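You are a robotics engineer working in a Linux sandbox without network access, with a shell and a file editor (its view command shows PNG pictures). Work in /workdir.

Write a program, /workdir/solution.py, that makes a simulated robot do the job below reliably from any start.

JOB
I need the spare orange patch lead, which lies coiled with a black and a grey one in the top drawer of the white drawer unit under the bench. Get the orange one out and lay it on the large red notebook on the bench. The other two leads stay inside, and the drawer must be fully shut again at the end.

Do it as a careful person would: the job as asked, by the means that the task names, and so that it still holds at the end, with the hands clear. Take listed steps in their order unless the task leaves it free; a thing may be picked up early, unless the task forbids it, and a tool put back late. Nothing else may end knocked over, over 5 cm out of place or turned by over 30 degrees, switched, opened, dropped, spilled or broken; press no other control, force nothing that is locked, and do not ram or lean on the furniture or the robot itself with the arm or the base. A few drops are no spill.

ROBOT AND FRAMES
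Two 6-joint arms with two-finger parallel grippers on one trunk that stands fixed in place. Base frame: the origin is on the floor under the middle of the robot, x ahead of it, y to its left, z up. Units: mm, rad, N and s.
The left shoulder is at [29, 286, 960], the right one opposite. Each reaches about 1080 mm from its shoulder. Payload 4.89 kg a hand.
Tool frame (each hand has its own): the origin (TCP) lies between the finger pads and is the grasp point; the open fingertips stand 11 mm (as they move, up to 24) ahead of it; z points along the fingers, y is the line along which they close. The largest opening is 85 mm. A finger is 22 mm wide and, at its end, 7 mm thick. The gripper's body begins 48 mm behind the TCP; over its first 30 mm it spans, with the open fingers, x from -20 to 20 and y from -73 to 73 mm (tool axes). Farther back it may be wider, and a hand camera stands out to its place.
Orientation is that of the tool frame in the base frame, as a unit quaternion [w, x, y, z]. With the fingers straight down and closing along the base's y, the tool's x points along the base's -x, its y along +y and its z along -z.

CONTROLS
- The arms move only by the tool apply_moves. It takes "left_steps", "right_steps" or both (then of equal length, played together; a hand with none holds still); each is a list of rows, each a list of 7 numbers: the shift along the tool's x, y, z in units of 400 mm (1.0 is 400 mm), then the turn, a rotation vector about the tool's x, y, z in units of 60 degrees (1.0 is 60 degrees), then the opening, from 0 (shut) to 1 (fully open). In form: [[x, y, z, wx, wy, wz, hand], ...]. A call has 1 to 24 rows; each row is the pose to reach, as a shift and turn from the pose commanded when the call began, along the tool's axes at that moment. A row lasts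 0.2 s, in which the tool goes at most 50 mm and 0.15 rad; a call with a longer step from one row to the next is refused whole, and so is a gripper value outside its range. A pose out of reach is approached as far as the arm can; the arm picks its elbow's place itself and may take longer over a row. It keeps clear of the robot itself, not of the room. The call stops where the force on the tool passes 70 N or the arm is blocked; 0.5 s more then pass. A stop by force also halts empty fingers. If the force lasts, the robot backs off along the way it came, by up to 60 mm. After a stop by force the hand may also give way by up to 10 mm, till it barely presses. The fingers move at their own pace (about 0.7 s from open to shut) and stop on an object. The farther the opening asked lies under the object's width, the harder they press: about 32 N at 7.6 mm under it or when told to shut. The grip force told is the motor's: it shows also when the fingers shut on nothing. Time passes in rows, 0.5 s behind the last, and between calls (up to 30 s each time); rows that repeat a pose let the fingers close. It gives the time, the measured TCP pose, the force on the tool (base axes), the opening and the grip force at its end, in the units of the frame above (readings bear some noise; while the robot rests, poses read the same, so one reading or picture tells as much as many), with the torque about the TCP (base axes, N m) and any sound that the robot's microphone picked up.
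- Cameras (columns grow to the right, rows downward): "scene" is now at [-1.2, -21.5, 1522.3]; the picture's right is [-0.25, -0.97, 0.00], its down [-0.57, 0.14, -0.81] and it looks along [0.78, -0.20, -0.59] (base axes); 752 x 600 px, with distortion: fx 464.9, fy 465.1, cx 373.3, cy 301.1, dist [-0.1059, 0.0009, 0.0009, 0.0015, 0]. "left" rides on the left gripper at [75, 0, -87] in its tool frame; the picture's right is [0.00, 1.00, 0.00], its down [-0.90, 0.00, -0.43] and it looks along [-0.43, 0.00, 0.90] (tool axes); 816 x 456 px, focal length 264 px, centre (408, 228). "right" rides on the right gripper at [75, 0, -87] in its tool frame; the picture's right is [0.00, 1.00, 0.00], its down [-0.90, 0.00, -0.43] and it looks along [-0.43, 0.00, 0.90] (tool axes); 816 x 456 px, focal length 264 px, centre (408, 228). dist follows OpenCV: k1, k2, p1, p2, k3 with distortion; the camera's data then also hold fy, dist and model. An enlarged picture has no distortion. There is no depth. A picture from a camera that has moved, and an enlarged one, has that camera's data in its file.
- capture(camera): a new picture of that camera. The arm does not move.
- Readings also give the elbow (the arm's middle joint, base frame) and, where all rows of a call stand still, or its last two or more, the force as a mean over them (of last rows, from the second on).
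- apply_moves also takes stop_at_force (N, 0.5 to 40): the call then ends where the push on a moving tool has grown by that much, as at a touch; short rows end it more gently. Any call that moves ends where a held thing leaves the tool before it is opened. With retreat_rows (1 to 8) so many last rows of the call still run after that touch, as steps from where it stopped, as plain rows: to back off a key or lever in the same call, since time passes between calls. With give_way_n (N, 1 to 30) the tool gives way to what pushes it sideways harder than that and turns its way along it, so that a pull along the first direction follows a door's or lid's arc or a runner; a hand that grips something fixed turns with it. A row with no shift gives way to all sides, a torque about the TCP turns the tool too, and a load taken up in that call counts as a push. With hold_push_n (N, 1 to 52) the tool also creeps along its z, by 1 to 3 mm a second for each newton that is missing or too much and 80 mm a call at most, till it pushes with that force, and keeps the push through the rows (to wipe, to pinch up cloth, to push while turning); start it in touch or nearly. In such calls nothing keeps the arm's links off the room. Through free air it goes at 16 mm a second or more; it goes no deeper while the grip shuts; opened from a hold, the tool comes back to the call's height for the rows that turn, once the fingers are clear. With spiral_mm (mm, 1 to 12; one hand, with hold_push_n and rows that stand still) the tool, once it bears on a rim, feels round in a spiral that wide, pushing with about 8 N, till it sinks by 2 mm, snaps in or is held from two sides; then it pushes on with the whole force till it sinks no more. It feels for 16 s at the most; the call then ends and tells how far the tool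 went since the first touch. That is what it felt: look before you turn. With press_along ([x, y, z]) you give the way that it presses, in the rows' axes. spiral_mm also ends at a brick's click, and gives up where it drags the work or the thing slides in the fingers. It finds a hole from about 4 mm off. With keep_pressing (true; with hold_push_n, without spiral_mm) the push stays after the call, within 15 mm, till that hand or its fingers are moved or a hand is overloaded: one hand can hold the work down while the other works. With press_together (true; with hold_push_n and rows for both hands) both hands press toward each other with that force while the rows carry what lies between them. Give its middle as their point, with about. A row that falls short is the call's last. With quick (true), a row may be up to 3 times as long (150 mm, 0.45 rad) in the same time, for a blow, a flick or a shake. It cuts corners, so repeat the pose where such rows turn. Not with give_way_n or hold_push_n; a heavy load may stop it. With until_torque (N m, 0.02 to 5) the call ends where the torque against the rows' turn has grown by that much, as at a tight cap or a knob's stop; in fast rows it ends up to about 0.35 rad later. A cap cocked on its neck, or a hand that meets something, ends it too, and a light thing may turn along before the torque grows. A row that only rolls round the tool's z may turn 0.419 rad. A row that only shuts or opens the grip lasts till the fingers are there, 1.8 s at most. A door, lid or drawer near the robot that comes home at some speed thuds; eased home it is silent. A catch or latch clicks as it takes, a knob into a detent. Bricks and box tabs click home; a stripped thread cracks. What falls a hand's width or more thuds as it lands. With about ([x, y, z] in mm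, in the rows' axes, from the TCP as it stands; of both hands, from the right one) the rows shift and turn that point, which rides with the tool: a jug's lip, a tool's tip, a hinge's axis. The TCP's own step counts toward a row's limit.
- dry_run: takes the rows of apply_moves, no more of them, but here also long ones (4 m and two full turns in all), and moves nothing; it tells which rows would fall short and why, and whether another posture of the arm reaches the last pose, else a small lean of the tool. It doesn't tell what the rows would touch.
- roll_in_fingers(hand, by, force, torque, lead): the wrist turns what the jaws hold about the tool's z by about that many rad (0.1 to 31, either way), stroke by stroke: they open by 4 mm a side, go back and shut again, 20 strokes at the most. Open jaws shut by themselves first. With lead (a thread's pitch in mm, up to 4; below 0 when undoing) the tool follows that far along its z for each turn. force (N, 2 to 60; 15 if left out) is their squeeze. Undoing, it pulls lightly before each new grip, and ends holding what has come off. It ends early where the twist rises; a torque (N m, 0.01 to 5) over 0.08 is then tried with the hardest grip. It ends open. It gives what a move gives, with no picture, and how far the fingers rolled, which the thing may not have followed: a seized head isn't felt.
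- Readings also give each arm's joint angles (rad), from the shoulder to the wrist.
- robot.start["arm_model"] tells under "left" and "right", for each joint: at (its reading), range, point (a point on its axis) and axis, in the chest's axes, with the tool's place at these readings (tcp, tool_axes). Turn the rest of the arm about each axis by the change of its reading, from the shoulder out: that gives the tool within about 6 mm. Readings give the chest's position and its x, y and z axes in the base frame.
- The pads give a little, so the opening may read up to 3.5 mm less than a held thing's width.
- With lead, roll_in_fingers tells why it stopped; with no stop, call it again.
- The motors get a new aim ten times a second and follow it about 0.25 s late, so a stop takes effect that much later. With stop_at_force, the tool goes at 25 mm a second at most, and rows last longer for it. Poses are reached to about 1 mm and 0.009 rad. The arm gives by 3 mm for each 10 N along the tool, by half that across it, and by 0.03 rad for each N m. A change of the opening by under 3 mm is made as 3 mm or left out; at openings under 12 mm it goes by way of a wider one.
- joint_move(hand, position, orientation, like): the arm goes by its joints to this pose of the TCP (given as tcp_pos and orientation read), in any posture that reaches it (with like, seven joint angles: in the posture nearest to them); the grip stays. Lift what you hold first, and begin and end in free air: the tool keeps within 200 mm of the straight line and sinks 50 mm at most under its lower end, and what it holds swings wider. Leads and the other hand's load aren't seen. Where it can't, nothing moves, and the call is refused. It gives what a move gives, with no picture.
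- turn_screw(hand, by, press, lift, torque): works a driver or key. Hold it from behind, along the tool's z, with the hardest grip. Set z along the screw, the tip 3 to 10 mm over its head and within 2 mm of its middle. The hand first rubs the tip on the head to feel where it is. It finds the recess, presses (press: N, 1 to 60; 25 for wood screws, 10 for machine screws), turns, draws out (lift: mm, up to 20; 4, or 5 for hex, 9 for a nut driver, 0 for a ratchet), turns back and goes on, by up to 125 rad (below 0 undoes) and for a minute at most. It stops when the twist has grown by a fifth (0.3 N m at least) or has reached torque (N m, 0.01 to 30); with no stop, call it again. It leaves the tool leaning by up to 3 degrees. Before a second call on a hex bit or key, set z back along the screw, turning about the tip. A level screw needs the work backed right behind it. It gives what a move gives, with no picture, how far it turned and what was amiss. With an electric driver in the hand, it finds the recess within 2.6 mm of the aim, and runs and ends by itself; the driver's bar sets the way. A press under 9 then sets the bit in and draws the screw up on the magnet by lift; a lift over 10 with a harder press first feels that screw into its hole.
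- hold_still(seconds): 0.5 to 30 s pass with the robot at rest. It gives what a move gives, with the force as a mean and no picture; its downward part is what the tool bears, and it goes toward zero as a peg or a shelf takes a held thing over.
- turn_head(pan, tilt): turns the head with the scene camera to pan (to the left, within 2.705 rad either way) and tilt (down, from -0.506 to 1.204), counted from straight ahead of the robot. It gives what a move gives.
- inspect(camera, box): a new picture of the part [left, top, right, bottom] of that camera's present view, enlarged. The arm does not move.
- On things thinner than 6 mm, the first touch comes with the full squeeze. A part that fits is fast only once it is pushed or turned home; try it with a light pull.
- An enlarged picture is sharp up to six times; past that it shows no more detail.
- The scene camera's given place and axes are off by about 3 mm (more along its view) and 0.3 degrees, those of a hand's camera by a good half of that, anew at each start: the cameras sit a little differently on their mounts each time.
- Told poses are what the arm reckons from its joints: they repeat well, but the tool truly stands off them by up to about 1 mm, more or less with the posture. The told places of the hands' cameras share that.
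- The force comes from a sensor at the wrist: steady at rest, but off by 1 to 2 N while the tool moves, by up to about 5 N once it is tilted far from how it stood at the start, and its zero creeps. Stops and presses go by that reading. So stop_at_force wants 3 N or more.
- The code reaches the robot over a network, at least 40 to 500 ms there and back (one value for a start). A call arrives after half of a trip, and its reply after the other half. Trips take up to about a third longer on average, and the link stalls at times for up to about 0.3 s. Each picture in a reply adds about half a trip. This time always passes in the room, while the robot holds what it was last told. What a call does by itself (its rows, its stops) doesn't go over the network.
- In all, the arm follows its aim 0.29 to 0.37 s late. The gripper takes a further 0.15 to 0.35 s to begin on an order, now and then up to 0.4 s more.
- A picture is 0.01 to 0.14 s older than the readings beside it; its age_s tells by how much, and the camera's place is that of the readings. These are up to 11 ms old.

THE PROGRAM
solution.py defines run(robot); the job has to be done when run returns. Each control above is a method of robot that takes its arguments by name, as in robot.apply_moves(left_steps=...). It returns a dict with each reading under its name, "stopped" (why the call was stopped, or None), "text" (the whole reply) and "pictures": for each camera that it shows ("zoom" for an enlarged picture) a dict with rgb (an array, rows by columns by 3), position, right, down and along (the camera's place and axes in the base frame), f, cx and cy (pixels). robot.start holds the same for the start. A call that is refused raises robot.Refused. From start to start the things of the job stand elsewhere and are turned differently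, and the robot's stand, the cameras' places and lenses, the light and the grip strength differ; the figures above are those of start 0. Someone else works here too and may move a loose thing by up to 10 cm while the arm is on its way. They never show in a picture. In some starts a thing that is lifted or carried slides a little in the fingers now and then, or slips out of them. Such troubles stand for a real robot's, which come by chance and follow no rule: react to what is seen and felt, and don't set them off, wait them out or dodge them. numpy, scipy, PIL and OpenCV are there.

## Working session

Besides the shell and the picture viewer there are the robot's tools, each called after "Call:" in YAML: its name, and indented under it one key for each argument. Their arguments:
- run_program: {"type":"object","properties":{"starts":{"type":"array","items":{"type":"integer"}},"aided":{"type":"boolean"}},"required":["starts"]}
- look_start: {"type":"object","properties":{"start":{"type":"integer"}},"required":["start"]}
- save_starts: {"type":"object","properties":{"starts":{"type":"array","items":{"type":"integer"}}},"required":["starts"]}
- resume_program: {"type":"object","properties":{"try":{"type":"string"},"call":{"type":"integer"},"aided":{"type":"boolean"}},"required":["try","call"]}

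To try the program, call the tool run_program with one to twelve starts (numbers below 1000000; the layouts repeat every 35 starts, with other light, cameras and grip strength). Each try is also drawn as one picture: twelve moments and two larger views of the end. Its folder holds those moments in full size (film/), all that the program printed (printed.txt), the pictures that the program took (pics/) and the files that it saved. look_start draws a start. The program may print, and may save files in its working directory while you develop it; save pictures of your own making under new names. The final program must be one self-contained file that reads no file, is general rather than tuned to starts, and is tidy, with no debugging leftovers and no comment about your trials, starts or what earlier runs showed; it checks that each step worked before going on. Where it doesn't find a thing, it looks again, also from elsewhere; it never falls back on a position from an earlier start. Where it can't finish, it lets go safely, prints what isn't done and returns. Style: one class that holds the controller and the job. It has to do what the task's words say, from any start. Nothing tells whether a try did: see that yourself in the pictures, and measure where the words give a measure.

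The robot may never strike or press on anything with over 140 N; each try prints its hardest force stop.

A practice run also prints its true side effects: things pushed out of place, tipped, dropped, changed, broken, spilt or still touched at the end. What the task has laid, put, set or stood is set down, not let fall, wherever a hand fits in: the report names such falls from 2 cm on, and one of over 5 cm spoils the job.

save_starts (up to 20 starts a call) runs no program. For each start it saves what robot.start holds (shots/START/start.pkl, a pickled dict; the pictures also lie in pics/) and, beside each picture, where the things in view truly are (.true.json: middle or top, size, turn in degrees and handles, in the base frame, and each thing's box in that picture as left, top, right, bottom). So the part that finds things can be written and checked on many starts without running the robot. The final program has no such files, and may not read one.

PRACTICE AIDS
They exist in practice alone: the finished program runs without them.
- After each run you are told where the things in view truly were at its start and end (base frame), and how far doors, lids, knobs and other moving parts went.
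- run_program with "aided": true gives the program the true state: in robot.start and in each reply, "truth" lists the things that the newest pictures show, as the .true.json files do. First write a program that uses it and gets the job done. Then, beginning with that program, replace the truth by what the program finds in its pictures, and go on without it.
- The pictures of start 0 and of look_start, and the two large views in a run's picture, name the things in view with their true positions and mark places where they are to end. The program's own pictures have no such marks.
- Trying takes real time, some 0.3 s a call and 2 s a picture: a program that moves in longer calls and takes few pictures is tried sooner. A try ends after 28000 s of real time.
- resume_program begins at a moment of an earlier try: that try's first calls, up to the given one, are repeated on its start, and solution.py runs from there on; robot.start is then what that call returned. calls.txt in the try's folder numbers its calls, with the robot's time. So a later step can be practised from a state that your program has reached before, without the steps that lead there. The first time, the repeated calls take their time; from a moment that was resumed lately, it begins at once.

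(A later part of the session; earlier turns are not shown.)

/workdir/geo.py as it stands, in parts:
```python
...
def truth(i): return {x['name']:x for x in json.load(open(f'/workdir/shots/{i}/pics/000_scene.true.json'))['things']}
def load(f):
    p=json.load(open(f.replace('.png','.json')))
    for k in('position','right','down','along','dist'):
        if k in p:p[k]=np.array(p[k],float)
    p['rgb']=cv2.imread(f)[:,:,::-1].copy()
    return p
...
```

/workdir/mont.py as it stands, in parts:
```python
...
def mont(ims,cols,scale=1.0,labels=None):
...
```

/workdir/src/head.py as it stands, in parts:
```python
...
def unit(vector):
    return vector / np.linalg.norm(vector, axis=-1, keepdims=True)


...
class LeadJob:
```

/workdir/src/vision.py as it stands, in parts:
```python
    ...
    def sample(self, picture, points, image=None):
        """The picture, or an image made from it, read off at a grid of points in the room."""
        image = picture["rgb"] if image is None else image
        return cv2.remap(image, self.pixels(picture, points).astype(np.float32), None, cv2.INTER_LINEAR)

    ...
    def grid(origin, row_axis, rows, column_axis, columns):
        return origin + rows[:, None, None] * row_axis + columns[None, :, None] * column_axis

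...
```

```bash
cd /workdir && cat src/vision.py src/collect.py tv.py geo.py fake.py mont.py
```

```text
    # ------------------------------------------------------------------ cameras

    @staticmethod
    def lens(picture):
        """A picture's camera axes (as rows), focal lengths, centre and distortion."""
        return (np.array([picture["right"], picture["down"], picture["along"]], float),
                np.array([picture["f"], picture.get("fy", picture["f"])]),
                np.array([picture["cx"], picture["cy"]]),
                np.array(picture.get("dist", np.zeros(5)), float))

    def pixels(self, picture, points):
        axes, focal, centre, (k1, k2, p1, p2, k3) = self.lens(picture)
        seen = (points - picture["position"]) @ axes.T
        x, y = (np.clip(seen[..., i] / np.maximum(seen[..., 2], 1e-3), -9, 9) for i in (0, 1))
        r2 = np.minimum(x * x + y * y, 2.5)
        gain = 1 + r2 * (k1 + r2 * (k2 + r2 * k3)) + 2 * (p1 * y + p2 * x)
        return centre + focal * np.stack([x * gain + p2 * r2, y * gain + p1 * r2], axis=-1)

    def on_plane(self, picture, pixels, point, normal=UP):
        """Where the rays through these pixels meet a plane."""
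        axes, focal, centre, distortion = self.lens(picture)
        flat = cv2.undistortPoints(((pixels - centre) / focal).reshape(-1, 1, 2), np.eye(3), distortion)
        rays = cv2.convertPointsToHomogeneous(flat).reshape(-1, 3) @ axes
        eye = picture["position"]
        return eye + rays * ((point - eye) @ normal / (rays @ normal + 1e-9))[:, None]

    def sample(self, picture, points, image=None):
        """The picture, or an image made from it, read off at a grid of points in the room."""
        image = picture["rgb"] if image is None else image
        return cv2.remap(image, self.pixels(picture, points).astype(np.float32), None, cv2.INTER_LINEAR)

    @staticmethod
    def grid(origin, row_axis, rows, column_axis, columns):
        return origin + rows[:, None, None] * row_axis + columns[None, :, None] * column_axis

    @staticmethod
    def crossing(sightings):
        """The point nearest to the lines of sight, given as (picture, point); near ones count more."""
        matrix, vector = np.zeros((3, 3)), np.zeros(3)
        for picture, point in sightings:
            sight = point - picture["position"]
            weight = (np.eye(3) - np.outer(unit(sight), unit(sight))) / (sight @ sight + 200**2)
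            matrix += weight
            vector += weight @ picture["position"]
        return np.linalg.solve(matrix, vector)

    def capture(self, camera):
        self.last_picture[camera] = self.robot.capture(camera=camera)["pictures"][camera]
        return self.last_picture[camera]

    def close_up(self, camera, target, radius):
        """An enlarged picture of the surroundings of a point."""
        view = dict(self.last_picture[camera])
        if camera in HANDS:
            point, axes = self.pose(camera)
            view["position"] = point + axes @ HAND_CAMERA
            view["right"], view["down"], view["along"] = HAND_CAMERA_AXES @ axes.T
        size = np.array(view["rgb"].shape[1::-1])
        around = self.pixels(view, target + radius * np.vstack([np.eye(3), -np.eye(3)]))
        low, high = np.clip(around.min(axis=0), 0, size), np.clip(around.max(axis=0), 0, size)
        if min(high - low) < 40:
            return self.capture(camera)
        box = [int(value) for value in (*low, *high)]
        return self.robot.inspect(camera=camera, box=box)["pictures"]["zoom"]

    @staticmethod
    def channels(picture, blur=0.8):
        """Red, green and blue, smoothed and lifted so that ratios stay calm in the dark."""
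        return cv2.split(cv2.GaussianBlur(picture["rgb"].astype(np.float32), (0, 0), blur) + 8)

    @staticmethod
    def outlines(mask, least_area):
        mask = cv2.morphologyEx(mask.astype(np.uint8), cv2.MORPH_OPEN, np.ones((3, 3), np.uint8))
        contours, _ = cv2.findContours(mask, cv2.RETR_LIST, cv2.CHAIN_APPROX_SIMPLE)
        return [contour[:, 0] for contour in contours if -cv2.contourArea(contour, True) > least_area]

    @staticmethod
    def cut_off(picture, outline):
        return outline.min() < 2 or np.any(outline > np.array(picture["rgb"].shape[1::-1]) - 3)

    # ------------------------------------------------------------------ finding the furniture

    def spot_unit(self, picture):
        """The pale upright rectangle with bar handles that stands on the floor, or None."""
        red, green, blue = self.channels(picture, picture["f"] / 450)
        tint = np.log(red / blue)
        fronts = []
        for most_tint in np.arange(0.2, 0.95, 0.07):
            for least_light in (35, 50, 70, 100):
                for outline in self.outlines((tint < most_tint) & (green > least_light),
                                             (0.12 * picture["f"])**2):
                    if not self.cut_off(picture, outline):
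                        fronts.append(self.upright_rectangle(picture, outline))
        fronts = [front for front in fronts if front["fill"] > 0.85
                  and 250 < front["width"] < 650 and 400 < front["height"] < 800]
        for front in sorted(fronts, key=lambda front: -front["fill"])[:8]:
            bars = self.spot_bars(picture, front)
            if len(bars) >= 2:
                return front | {"bar": max(bars, key=lambda bar: bar[2])}
        return None

    def upright_rectangle(self, picture, outline):
        """Place and size of an outline, taken as an upright panel that ends just over the floor."""
        feet = outline[[np.argmax(outline @ (-1, 1)), np.argmax(outline @ (1, 1))]]
        left, right = self.on_plane(picture, feet, PLINTH * UP)
        axes = frame(UP, np.cross(left - right, UP) + 1e-6)
        flat = ((self.on_plane(picture, outline, left, axes[:, 0]) @ axes)[:, 1:]).astype(np.float32)
        width, height = np.ptp(flat, axis=0)
        return {"foot": (left + right) / 2, "axes": axes, "width": width, "height": height,
                "fill": cv2.contourArea(flat) / (width * height + 1)}

    def spot_bars(self, picture, front):
        """The middles of the bar handles down the middle of a front."""
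        bars = []
        for height in np.arange(60, front["height"] - 40, 40):
            guess = front["foot"] - BAR_STANDOFF * front["axes"][:, 0] + height * UP
            bar = self.spot_bar(picture, guess, front["axes"], 25)
            if bar is not None and all(abs(bar[2] - other[2]) > 70 for other in bars):
                bars.append(self.spot_bar(picture, bar, front["axes"], 35))
                bars = [bar for bar in bars if bar is not None]
        return bars

    def spot_bar(self, picture, guess, axes, reach):
        """The middle of a level bar near the guess, found by its two ends, or None.

        The point lies on the line of sight, in the upright plane through the guess.
        """
        eye, along = picture["position"], axes[:, 1]
        rows, columns = np.arange(-reach - 12, reach + 13.0), np.arange(-135, 136.0)
        points = self.grid(guess, unit(np.cross(guess - eye, along)), rows, along, columns)
        image = ndimage.median_filter(np.log(self.sample(picture, points) + 10.0), (1, 5, 1))
        steps = np.linalg.norm(ndimage.correlate1d(image, [-1] * 4 + [0] * 5 + [1] * 4, axis=1), axis=2)
        steps = np.sqrt(steps / 4)
        band = np.r_[[-1 / 12] * 6, 0, [1 / 11] * 11, 0, [-1 / 12] * 6]
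        ends = ndimage.uniform_filter1d(ndimage.correlate1d(steps, band, axis=0), 5, axis=1)
        streaks = np.abs(ndimage.gaussian_filter(image.mean(axis=2), (0.8, 3), order=(1, 0)))
        streaks = np.cumsum(ndimage.uniform_filter1d(streaks, 13, axis=0), axis=1)
        best, found = 0.12, None
        for half in range(int(0.4 * BAR_LENGTH), int(0.6 * BAR_LENGTH)):
            middles = np.arange(half + 20, len(columns) - half - 20)
            first, last = middles - half, middles + half
            inside = (streaks[:, last] - streaks[:, first]) / (2 * half)
            outside = (streaks[:, last + 20] - streaks[:, last + 6]
                       + streaks[:, first - 6] - streaks[:, first - 20]) / 28
            score = np.cbrt(np.maximum(ends[:, first], 0) * np.maximum(ends[:, last], 0)
                            * np.maximum(inside - outside, 0))[12:-12]
            row, column = np.unravel_index(score.argmax(), score.shape)
            if score[row, column] > best:
                best, found = score[row, column], points[row + 12, middles[column]]
                self.dbg=(round(float(best),2),2*half)
        return None if found is None else self.along_sight(picture, found, guess, axes[:, 0])

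    @staticmethod
    def along_sight(picture, seen, point, normal):
        """A seen point, slid along its line of sight into a plane."""
        eye = picture["position"]
        return eye + (seen - eye) * ((point - eye) @ normal) / ((seen - eye) @ normal)

    def level_axes(self, picture, front):
        """The furniture's axes (in, left, up): those in which its long edges are level."""
        def sharpness(axes):
            points = self.grid(front["foot"], UP, np.arange(0, front["height"] + 200, 1.0),
                               axes[:, 1], np.linspace(-0.45, 0.45, 120) * front["width"])
            return np.sum(np.diff(self.sample(picture, points).mean(axis=(1, 2)))**2)

        return max(turn(np.outer(np.arange(-0.12, 0.12, 0.002), UP)) @ front["axes"], key=sharpness)

    def spot_bench_lip(self, picture, bar):
        """The lower front edge of the bench top over the handle: from its dark frame to light wood."""
        heights = np.arange(110.0, 330.0)
        points = self.grid(bar, UP, heights, self.axes[:, 1], np.arange(-60.0, 20.0))
        light = np.log(np.median(self.sample(picture, points)[..., 0], axis=1) + 20.0)
        rise = ndimage.gaussian_filter1d(light, 1.5, order=1)
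        return bar + heights[rise.argmax()] * UP

    def __init__(self, robot):
        self.robot = robot
        self.state = robot.start
        self.arms = {hand: self.measure_arm(hand) for hand in HANDS}
        self.aim = {hand: self.pose(hand) for hand in HANDS}
        self.gap = {hand: FULL_GAP for hand in HANDS}
        self.load = {hand: [] for hand in HANDS}
        self.axes = np.eye(3)
        self.bench = None
        self.op = 0

    def furniture(self):
        if self.bench is None: return []
        x,y,z=self.H;op=self.op
        return [([x-24,-1000,725],[1600,1200,760]),([x-5,-1000,668],[1600,1200,760]),([x+36,y-208,573],[1600,y+208,600]),
          ([x+36-op,y-208,450],[x+55-op,y+208,572]),([x+36-op,y+160,450],[1600,y+173,560]),([x+36-op,y-173,450],[1600,y-160,560])]

    def zoom(self,cam,p,P,half):
        c=(np.array(P,float)-p['position'])@np.array([p['right'],p['down'],p['along']]).T
        u,v=p['cx']+p['f']*c[0]/c[2],p['cy']+p['f']*c[1]/c[2];r=p['f']*half/c[2]
        h,w=p['rgb'].shape[:2]
        return self.robot.inspect(camera=cam,box=[int(max(0,u-r)),int(max(0,v-r*.8)),int(min(w,u+r)),int(min(h,v+r*.8))])

def run(robot):
    np.set_printoptions(suppress=True,precision=1)
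    j=LeadJob(robot);T={t['name']:t for t in robot.start['truth']}
    H=np.array(T['top pedestal drawer']['handles'][0]);N=np.array(T['notebook']['centre'])
    cap=lambda c:robot.capture(camera=c)['pictures'][c]
    def rep(n,s=None):print(n,j.state['t'],j.pose('right')[0],j.pose('right')[0]-j.aim['right'][0],j.force('right'),j.opening('right'),s and s[:70],[l for l in j.state['text'].split('\n') if not l.startswith(('left','right','chest','head','t:','stopped'))])
    for h in HANDS:j.watch(h,np.array([900,0,700.]))
    robot.turn_head(pan=0.0,tilt=0.9)
    s=cap('scene');j.zoom('scene',s,H-[0,0,60],360);j.zoom('scene',s,N,200)
    for h in HANDS:j.zoom(h,cap(h),N,200)
    j.H=H;j.bench=dict(top=760,edge=H[0]-24)
    el=lambda a,y=-15:frame(np.array([np.cos(np.radians(a)),0,-np.sin(np.radians(a))]),np.array([0,-1.,0]))@turn([0,np.radians(y),0])
    j.travel('right',H+[-230,45,70],el(25,0));cap('right');rep('v1')
    R=el(45)
    j.travel('right',H-R[:,2]*130+[0,40,0],R);cap('right');rep('v2')
    j.travel('right',H-R[:,2]*70,R);cap('right')
    j.gap['right']=36;j.travel('right',H-R[:,2]*40,R)
    rep('in',j.shift('right',R[:,2]*40,5,stop_at_force=8))
    j.set_gap('right',0);rep('grip')
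    d=min(470,H[0]-430)
    rep('pull',j.shift('right',np.array([-40,0,0]),5,stop_at_force=30))
    rep('pull',j.shift('right',np.array([80-d,0,0]),18))
    rep('pull',j.shift('right',np.array([-40,0,0]),4,stop_at_force=12))
    j.op=H[0]-j.pose('right')[0][0]
    j.set_gap('right',36);j.shift('right',-R[:,2]*35)
    try:
        j.travel('right',H+[20-j.op,0,110],el(65))
        D=H+[-j.op/2+50,0,-20]
        for h in HANDS:j.watch(h,D)
    except RuntimeError as e: print(e);return
    s=cap('scene');j.zoom('scene',s,D,330)
    for h in HANDS:j.zoom(h,cap(h),D,330)
    j.travel('right',H+[-190,30,170],el(65))
    r=robot.capture(camera='right')
    for t in r['truth']:
        if 'lead' in t['name']:print('LEAD',np.array(t['centre'])-H+[j.op,0,0],t['size'],t['yaw'])
import sys,glob,re,time
exec(''.join(open(f'/workdir/src/{n}.py').read() for n in('head','motion','vision')))
import geo
np.set_printoptions(suppress=True,precision=1,linewidth=200)
j=LeadJob();j.axes=np.eye(3)
for d in sorted(glob.glob('runs/010_*')):
    i=int(d.split('start')[1]);T=geo.truth(i);H=np.array(T['top pedestal drawer']['handles'][0])
    P=[geo.load(f) for f in sorted(glob.glob(d+'/pics/*.png'))[3:13]]
    t=time.time();out=[]
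    for p in P[:2]:
        f=j.spot_unit(p)
        out+=[None] if f is None else [f['bar']-H,int(f['width']),int(f['height']),round(float(f['fill']),2),round(np.degrees(f['axes'][1,0]),1),j.dbg]
    ax=j.level_axes(P[1],f)
    print(i,*out,'yaw %.2f'%np.degrees(ax[1,0]),'t %.1f'%(time.time()-t))
    S=[(P[1],f['bar'])];g=f['bar'];out=[]
    for p in(P[7],P[9]):
        b=j.spot_bar(p,g,ax,45)
        if b is None:out.append(None);continue
        S.append((p,b));g=j.crossing(S);out+=[g-H,j.dbg]
    S=[(p,j.spot_bar(p,g,ax,15)) for p in(P[7],P[9])]
    print('    ',*out,j.crossing(S)-H if all(s[1] is not None for s in S) else None,'lip',j.crossing([(p,j.spot_bench_lip(p,g)) for p in(P[1],P[7])])-H)
import numpy as np, cv2, pickle, json
from scipy.spatial.transform import Rotation as Rot
def K(p): return np.array([[p['f'],0,p['cx']],[0,p.get('fy',p['f']),p['cy']],[0,0,1.]])
def A(p): return np.array([p['right'],p['down'],p['along']],float)
def rays(p,uv):
    uv=np.asarray(uv,float).reshape(-1,1,2)
    n=cv2.undistortPointsIter(uv,K(p),np.asarray(p.get('dist',np.zeros(5)),float),None,None,(3,30,1e-8)).reshape(-1,2)
    return np.c_[n,np.ones(len(n))]@A(p)
def onplane(p,uv,ax,val):
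    r=rays(p,uv);o=np.asarray(p['position'],float)
    return o+r*((val-o[ax])/r[:,ax])[:,None]
def proj(p,P):
    c=(np.asarray(P,float).reshape(-1,3)-p['position'])@A(p).T
    uv,_=cv2.projectPoints(c,np.zeros(3),np.zeros(3),K(p),np.asarray(p.get('dist',np.zeros(5)),float))
    return uv.reshape(-1,2)
def start(i): return pickle.load(open(f'/workdir/shots/{i}/start.pkl','rb'))
def truth(i): return {x['name']:x for x in json.load(open(f'/workdir/shots/{i}/pics/000_scene.true.json'))['things']}
def load(f):
    p=json.load(open(f.replace('.png','.json')))
    for k in('position','right','down','along','dist'):
        if k in p:p[k]=np.array(p[k],float)
    p['rgb']=cv2.imread(f)[:,:,::-1].copy()
    return p
def tri(obs):
    M=np.zeros((3,3));b=np.zeros(3)
    for p,uv in obs:
        r=rays(p,uv)[0];r/=np.linalg.norm(r);Q=np.eye(3)-np.outer(r,r);M+=Q;b+=Q@p['position']
    return np.linalg.solve(M,b)
import numpy as np,geo,copy
from scipy.spatial.transform import Rotation as Rot
class Fake:
    class Refused(Exception):pass
    def __init__(s,i):
        s.start=geo.start(i);s.start['truth']=list(geo.truth(i).values());s.s=dict(s.start)
    def apply_moves(s,left_steps=None,right_steps=None,**k):
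        s.s=dict(s.s)
        for h,rows in(('left',left_steps),('right',right_steps)):
            if rows:
                assert len(rows)<=24
                a=np.array([[0]*7]+rows);assert np.linalg.norm(np.diff(a[:,:3],axis=0),axis=1).max()*400<=50
                r=Rot.from_rotvec(a[:,3:6]*np.pi/3);assert (r[:-1].inv()*r[1:]).magnitude().max()<=.15
                R=Rot.from_quat(s.s[h+'_orientation'],scalar_first=True)
                s.s[h+'_tcp_pos']=s.s[h+'_tcp_pos']+R.apply(a[-1,:3]*400);s.s[h+'_orientation']=(R*r[-1]).as_quat(scalar_first=True)
                s.s['t']+=len(rows)*.2+.8
        return s.s
    def capture(s,**k):return s.start
    inspect=capture
    def turn_head(s,**k):return s.s
import cv2,numpy as np,sys
def mont(ims,cols,scale=1.0,labels=None):
    ims=[cv2.imread(i) if isinstance(i,str) else i for i in ims]
    ims=[cv2.resize(i,None,fx=scale,fy=scale,interpolation=cv2.INTER_AREA if scale<1 else cv2.INTER_CUBIC) for i in ims]
    h=max(i.shape[0] for i in ims);w=max(i.shape[1] for i in ims)
    rows=(len(ims)+cols-1)//cols
    o=np.zeros((rows*h,cols*w,3),np.uint8)
    for k,i in enumerate(ims):
        r,c=divmod(k,cols)
        if i.ndim==2:i=cv2.cvtColor(i,cv2.COLOR_GRAY2BGR)
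        o[r*h:r*h+i.shape[0],c*w:c*w+i.shape[1]]=i
        if labels is not None: cv2.putText(o,str(labels[k]),(c*w+5,r*h+20),0,0.6,(255,0,255),2)
    return o
if __name__=='__main__':
    out,cols,scale=sys.argv[1],int(sys.argv[2]),float(sys.argv[3])
    fs=sys.argv[4:]
    cv2.imwrite(out,mont(fs,cols,scale,[f.replace('/pics','').replace('.png','')[-24:] for f in fs]))
```

```bash
cd /workdir && python mont.py tmp/a.png 4 0.55 $(ls runs/010_start6/pics/*.png | tail -n +4) && ls runs/010_start6/pics/*.png
```

```text
runs/010_start6/pics/000_left.png
runs/010_start6/pics/000_right.png
runs/010_start6/pics/000_scene.png
runs/010_start6/pics/005_scene.png
runs/010_start6/pics/006_zoom.png
runs/010_start6/pics/007_zoom.png
runs/010_start6/pics/008_right.png
runs/010_start6/pics/009_zoom.png
runs/010_start6/pics/010_left.png
runs/010_start6/pics/011_zoom.png
runs/010_start6/pics/013_right.png
runs/010_start6/pics/016_right.png
runs/010_start6/pics/018_right.png
runs/010_start6/pics/034_scene.png
runs/010_start6/pics/035_zoom.png
runs/010_start6/pics/036_right.png
runs/010_start6/pics/037_zoom.png
runs/010_start6/pics/038_left.png
runs/010_start6/pics/039_zoom.png
runs/010_start6/pics/041_right.png
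```

View /workdir/tmp/a.png

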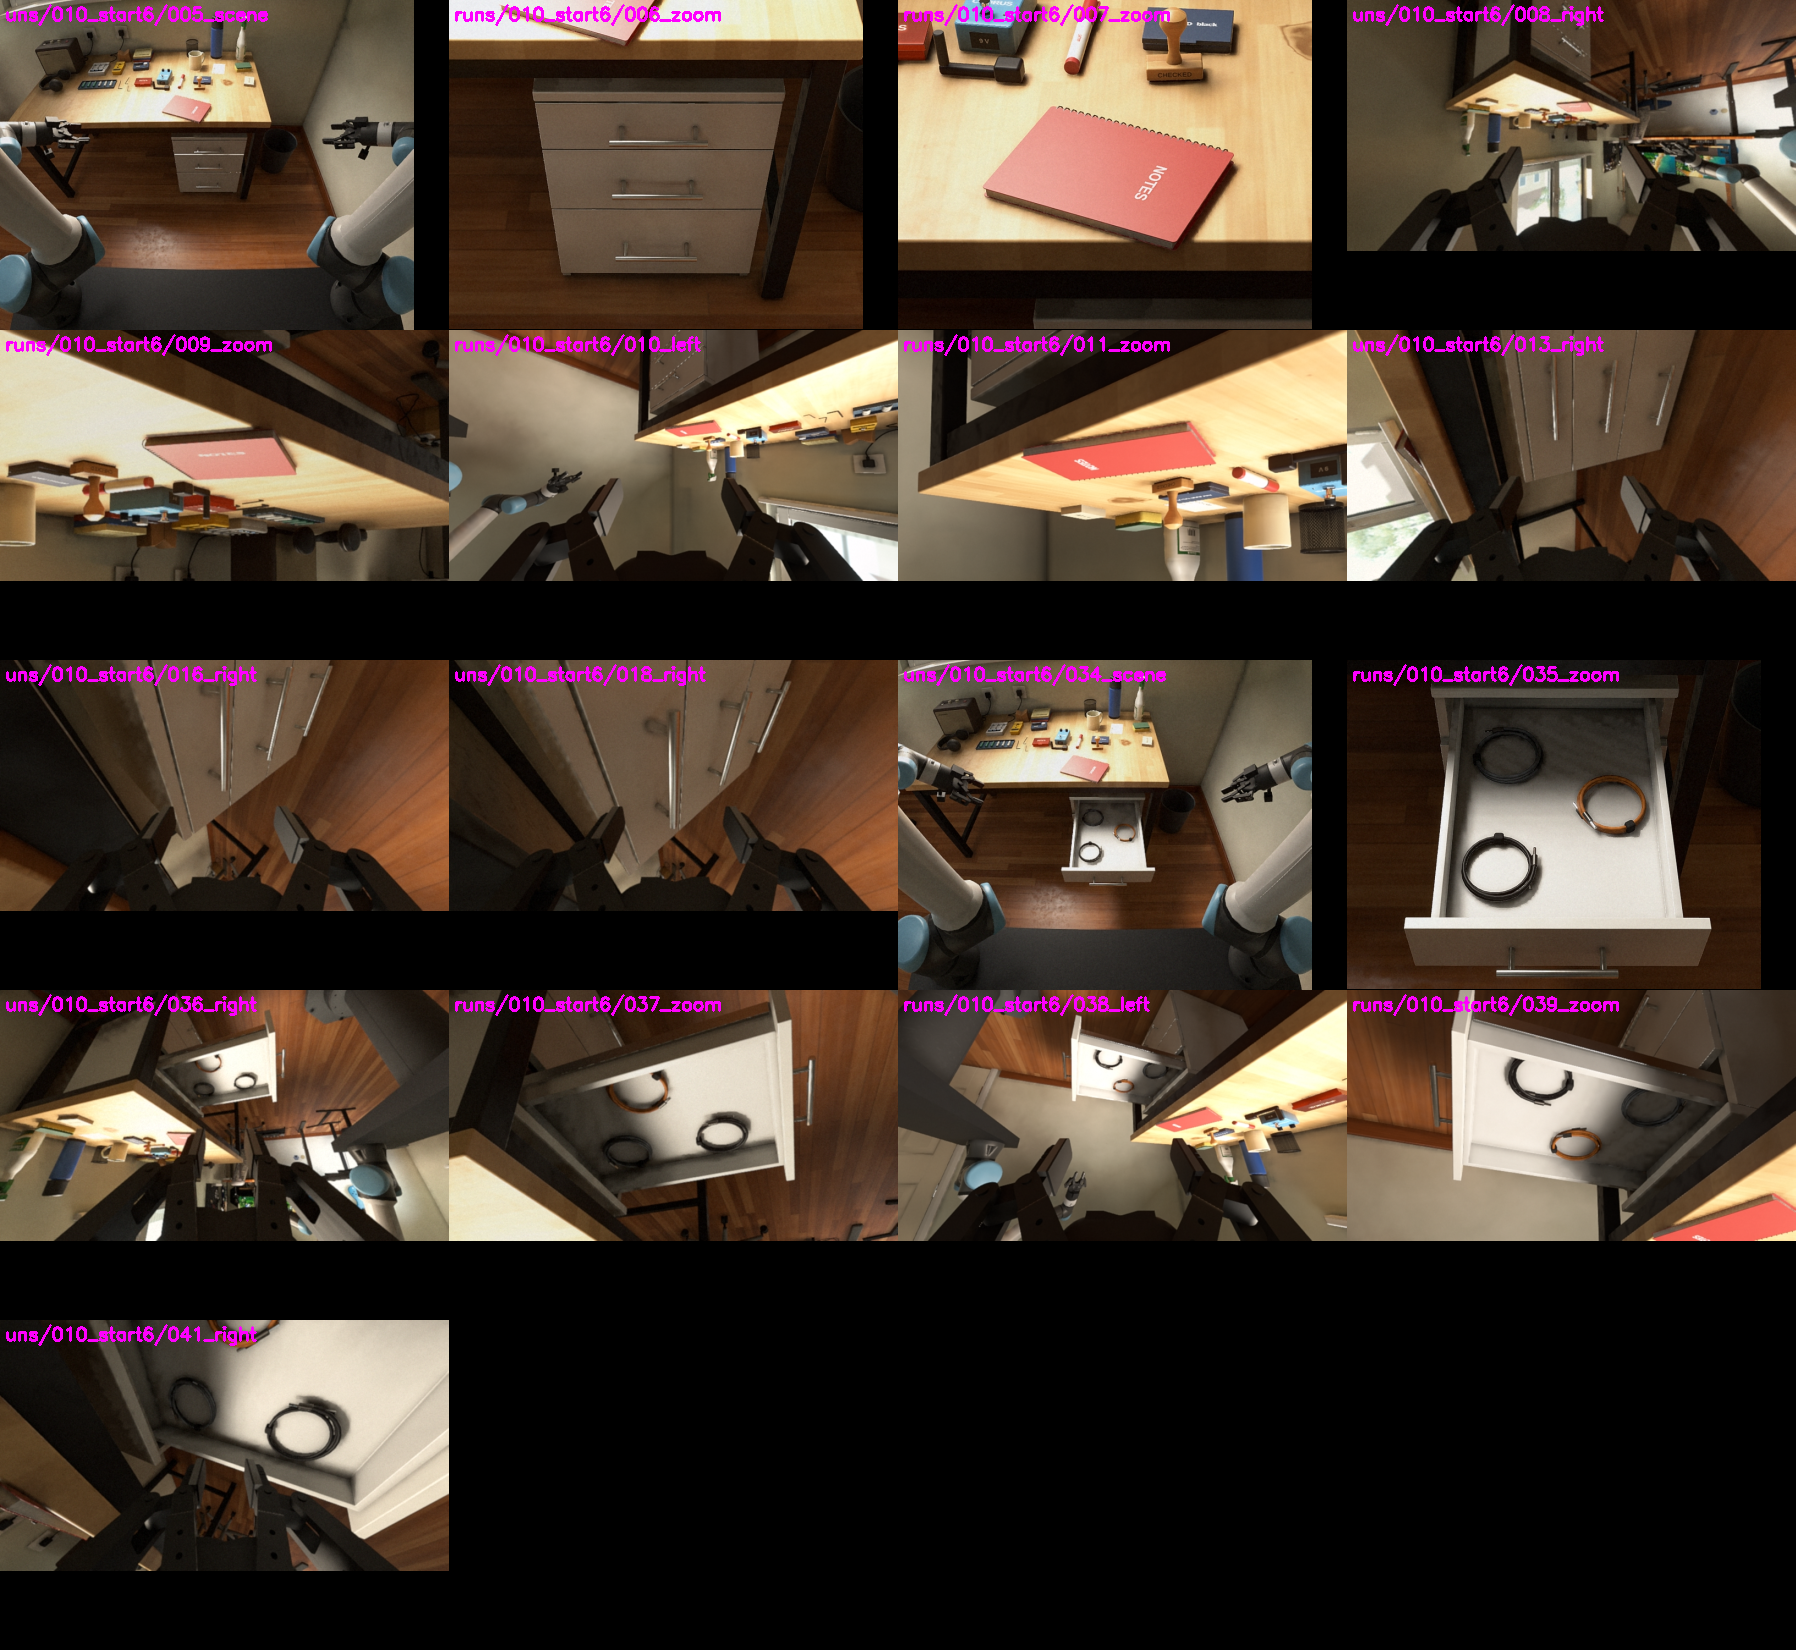

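```bash
cd /workdir && cat > tb.py <<'EOF'
import sys,glob,re,time
exec(''.join(open(f'/workdir/src/{n}.py').read() for n in('head','motion','vision')))
import geo
from mont import mont
j=LeadJob();j.axes=np.eye(3)
ims=[]
for d in sorted(glob.glob('runs/010_*')):
    i=int(d.split('start')[1]);T=geo.truth(i);H=np.array(T['top pedestal drawer']['handles'][0])
    P=[geo.load(f) for f in sorted(glob.glob(d+'/pics/*.png'))[3:13]]
    for p in (P[0],P[1],P[7],P[8]):
        al=np.array([0,1.,0])
        pts=j.grid(H,unit(np.cross(H-p['position'],al)),np.arange(40,-41.,-1),al,np.arange(135,-136.,-1))
        im=j.sample(p,pts).astype(float);im*=120/np.median(im)
        ims.append(np.clip(im,0,255).astype(np.uint8)[:,:,::-1])
cv2.imwrite('tmp/a.png',mont(ims,4,1.6))
EOF
python tb.py
```

```text
(no output)
```

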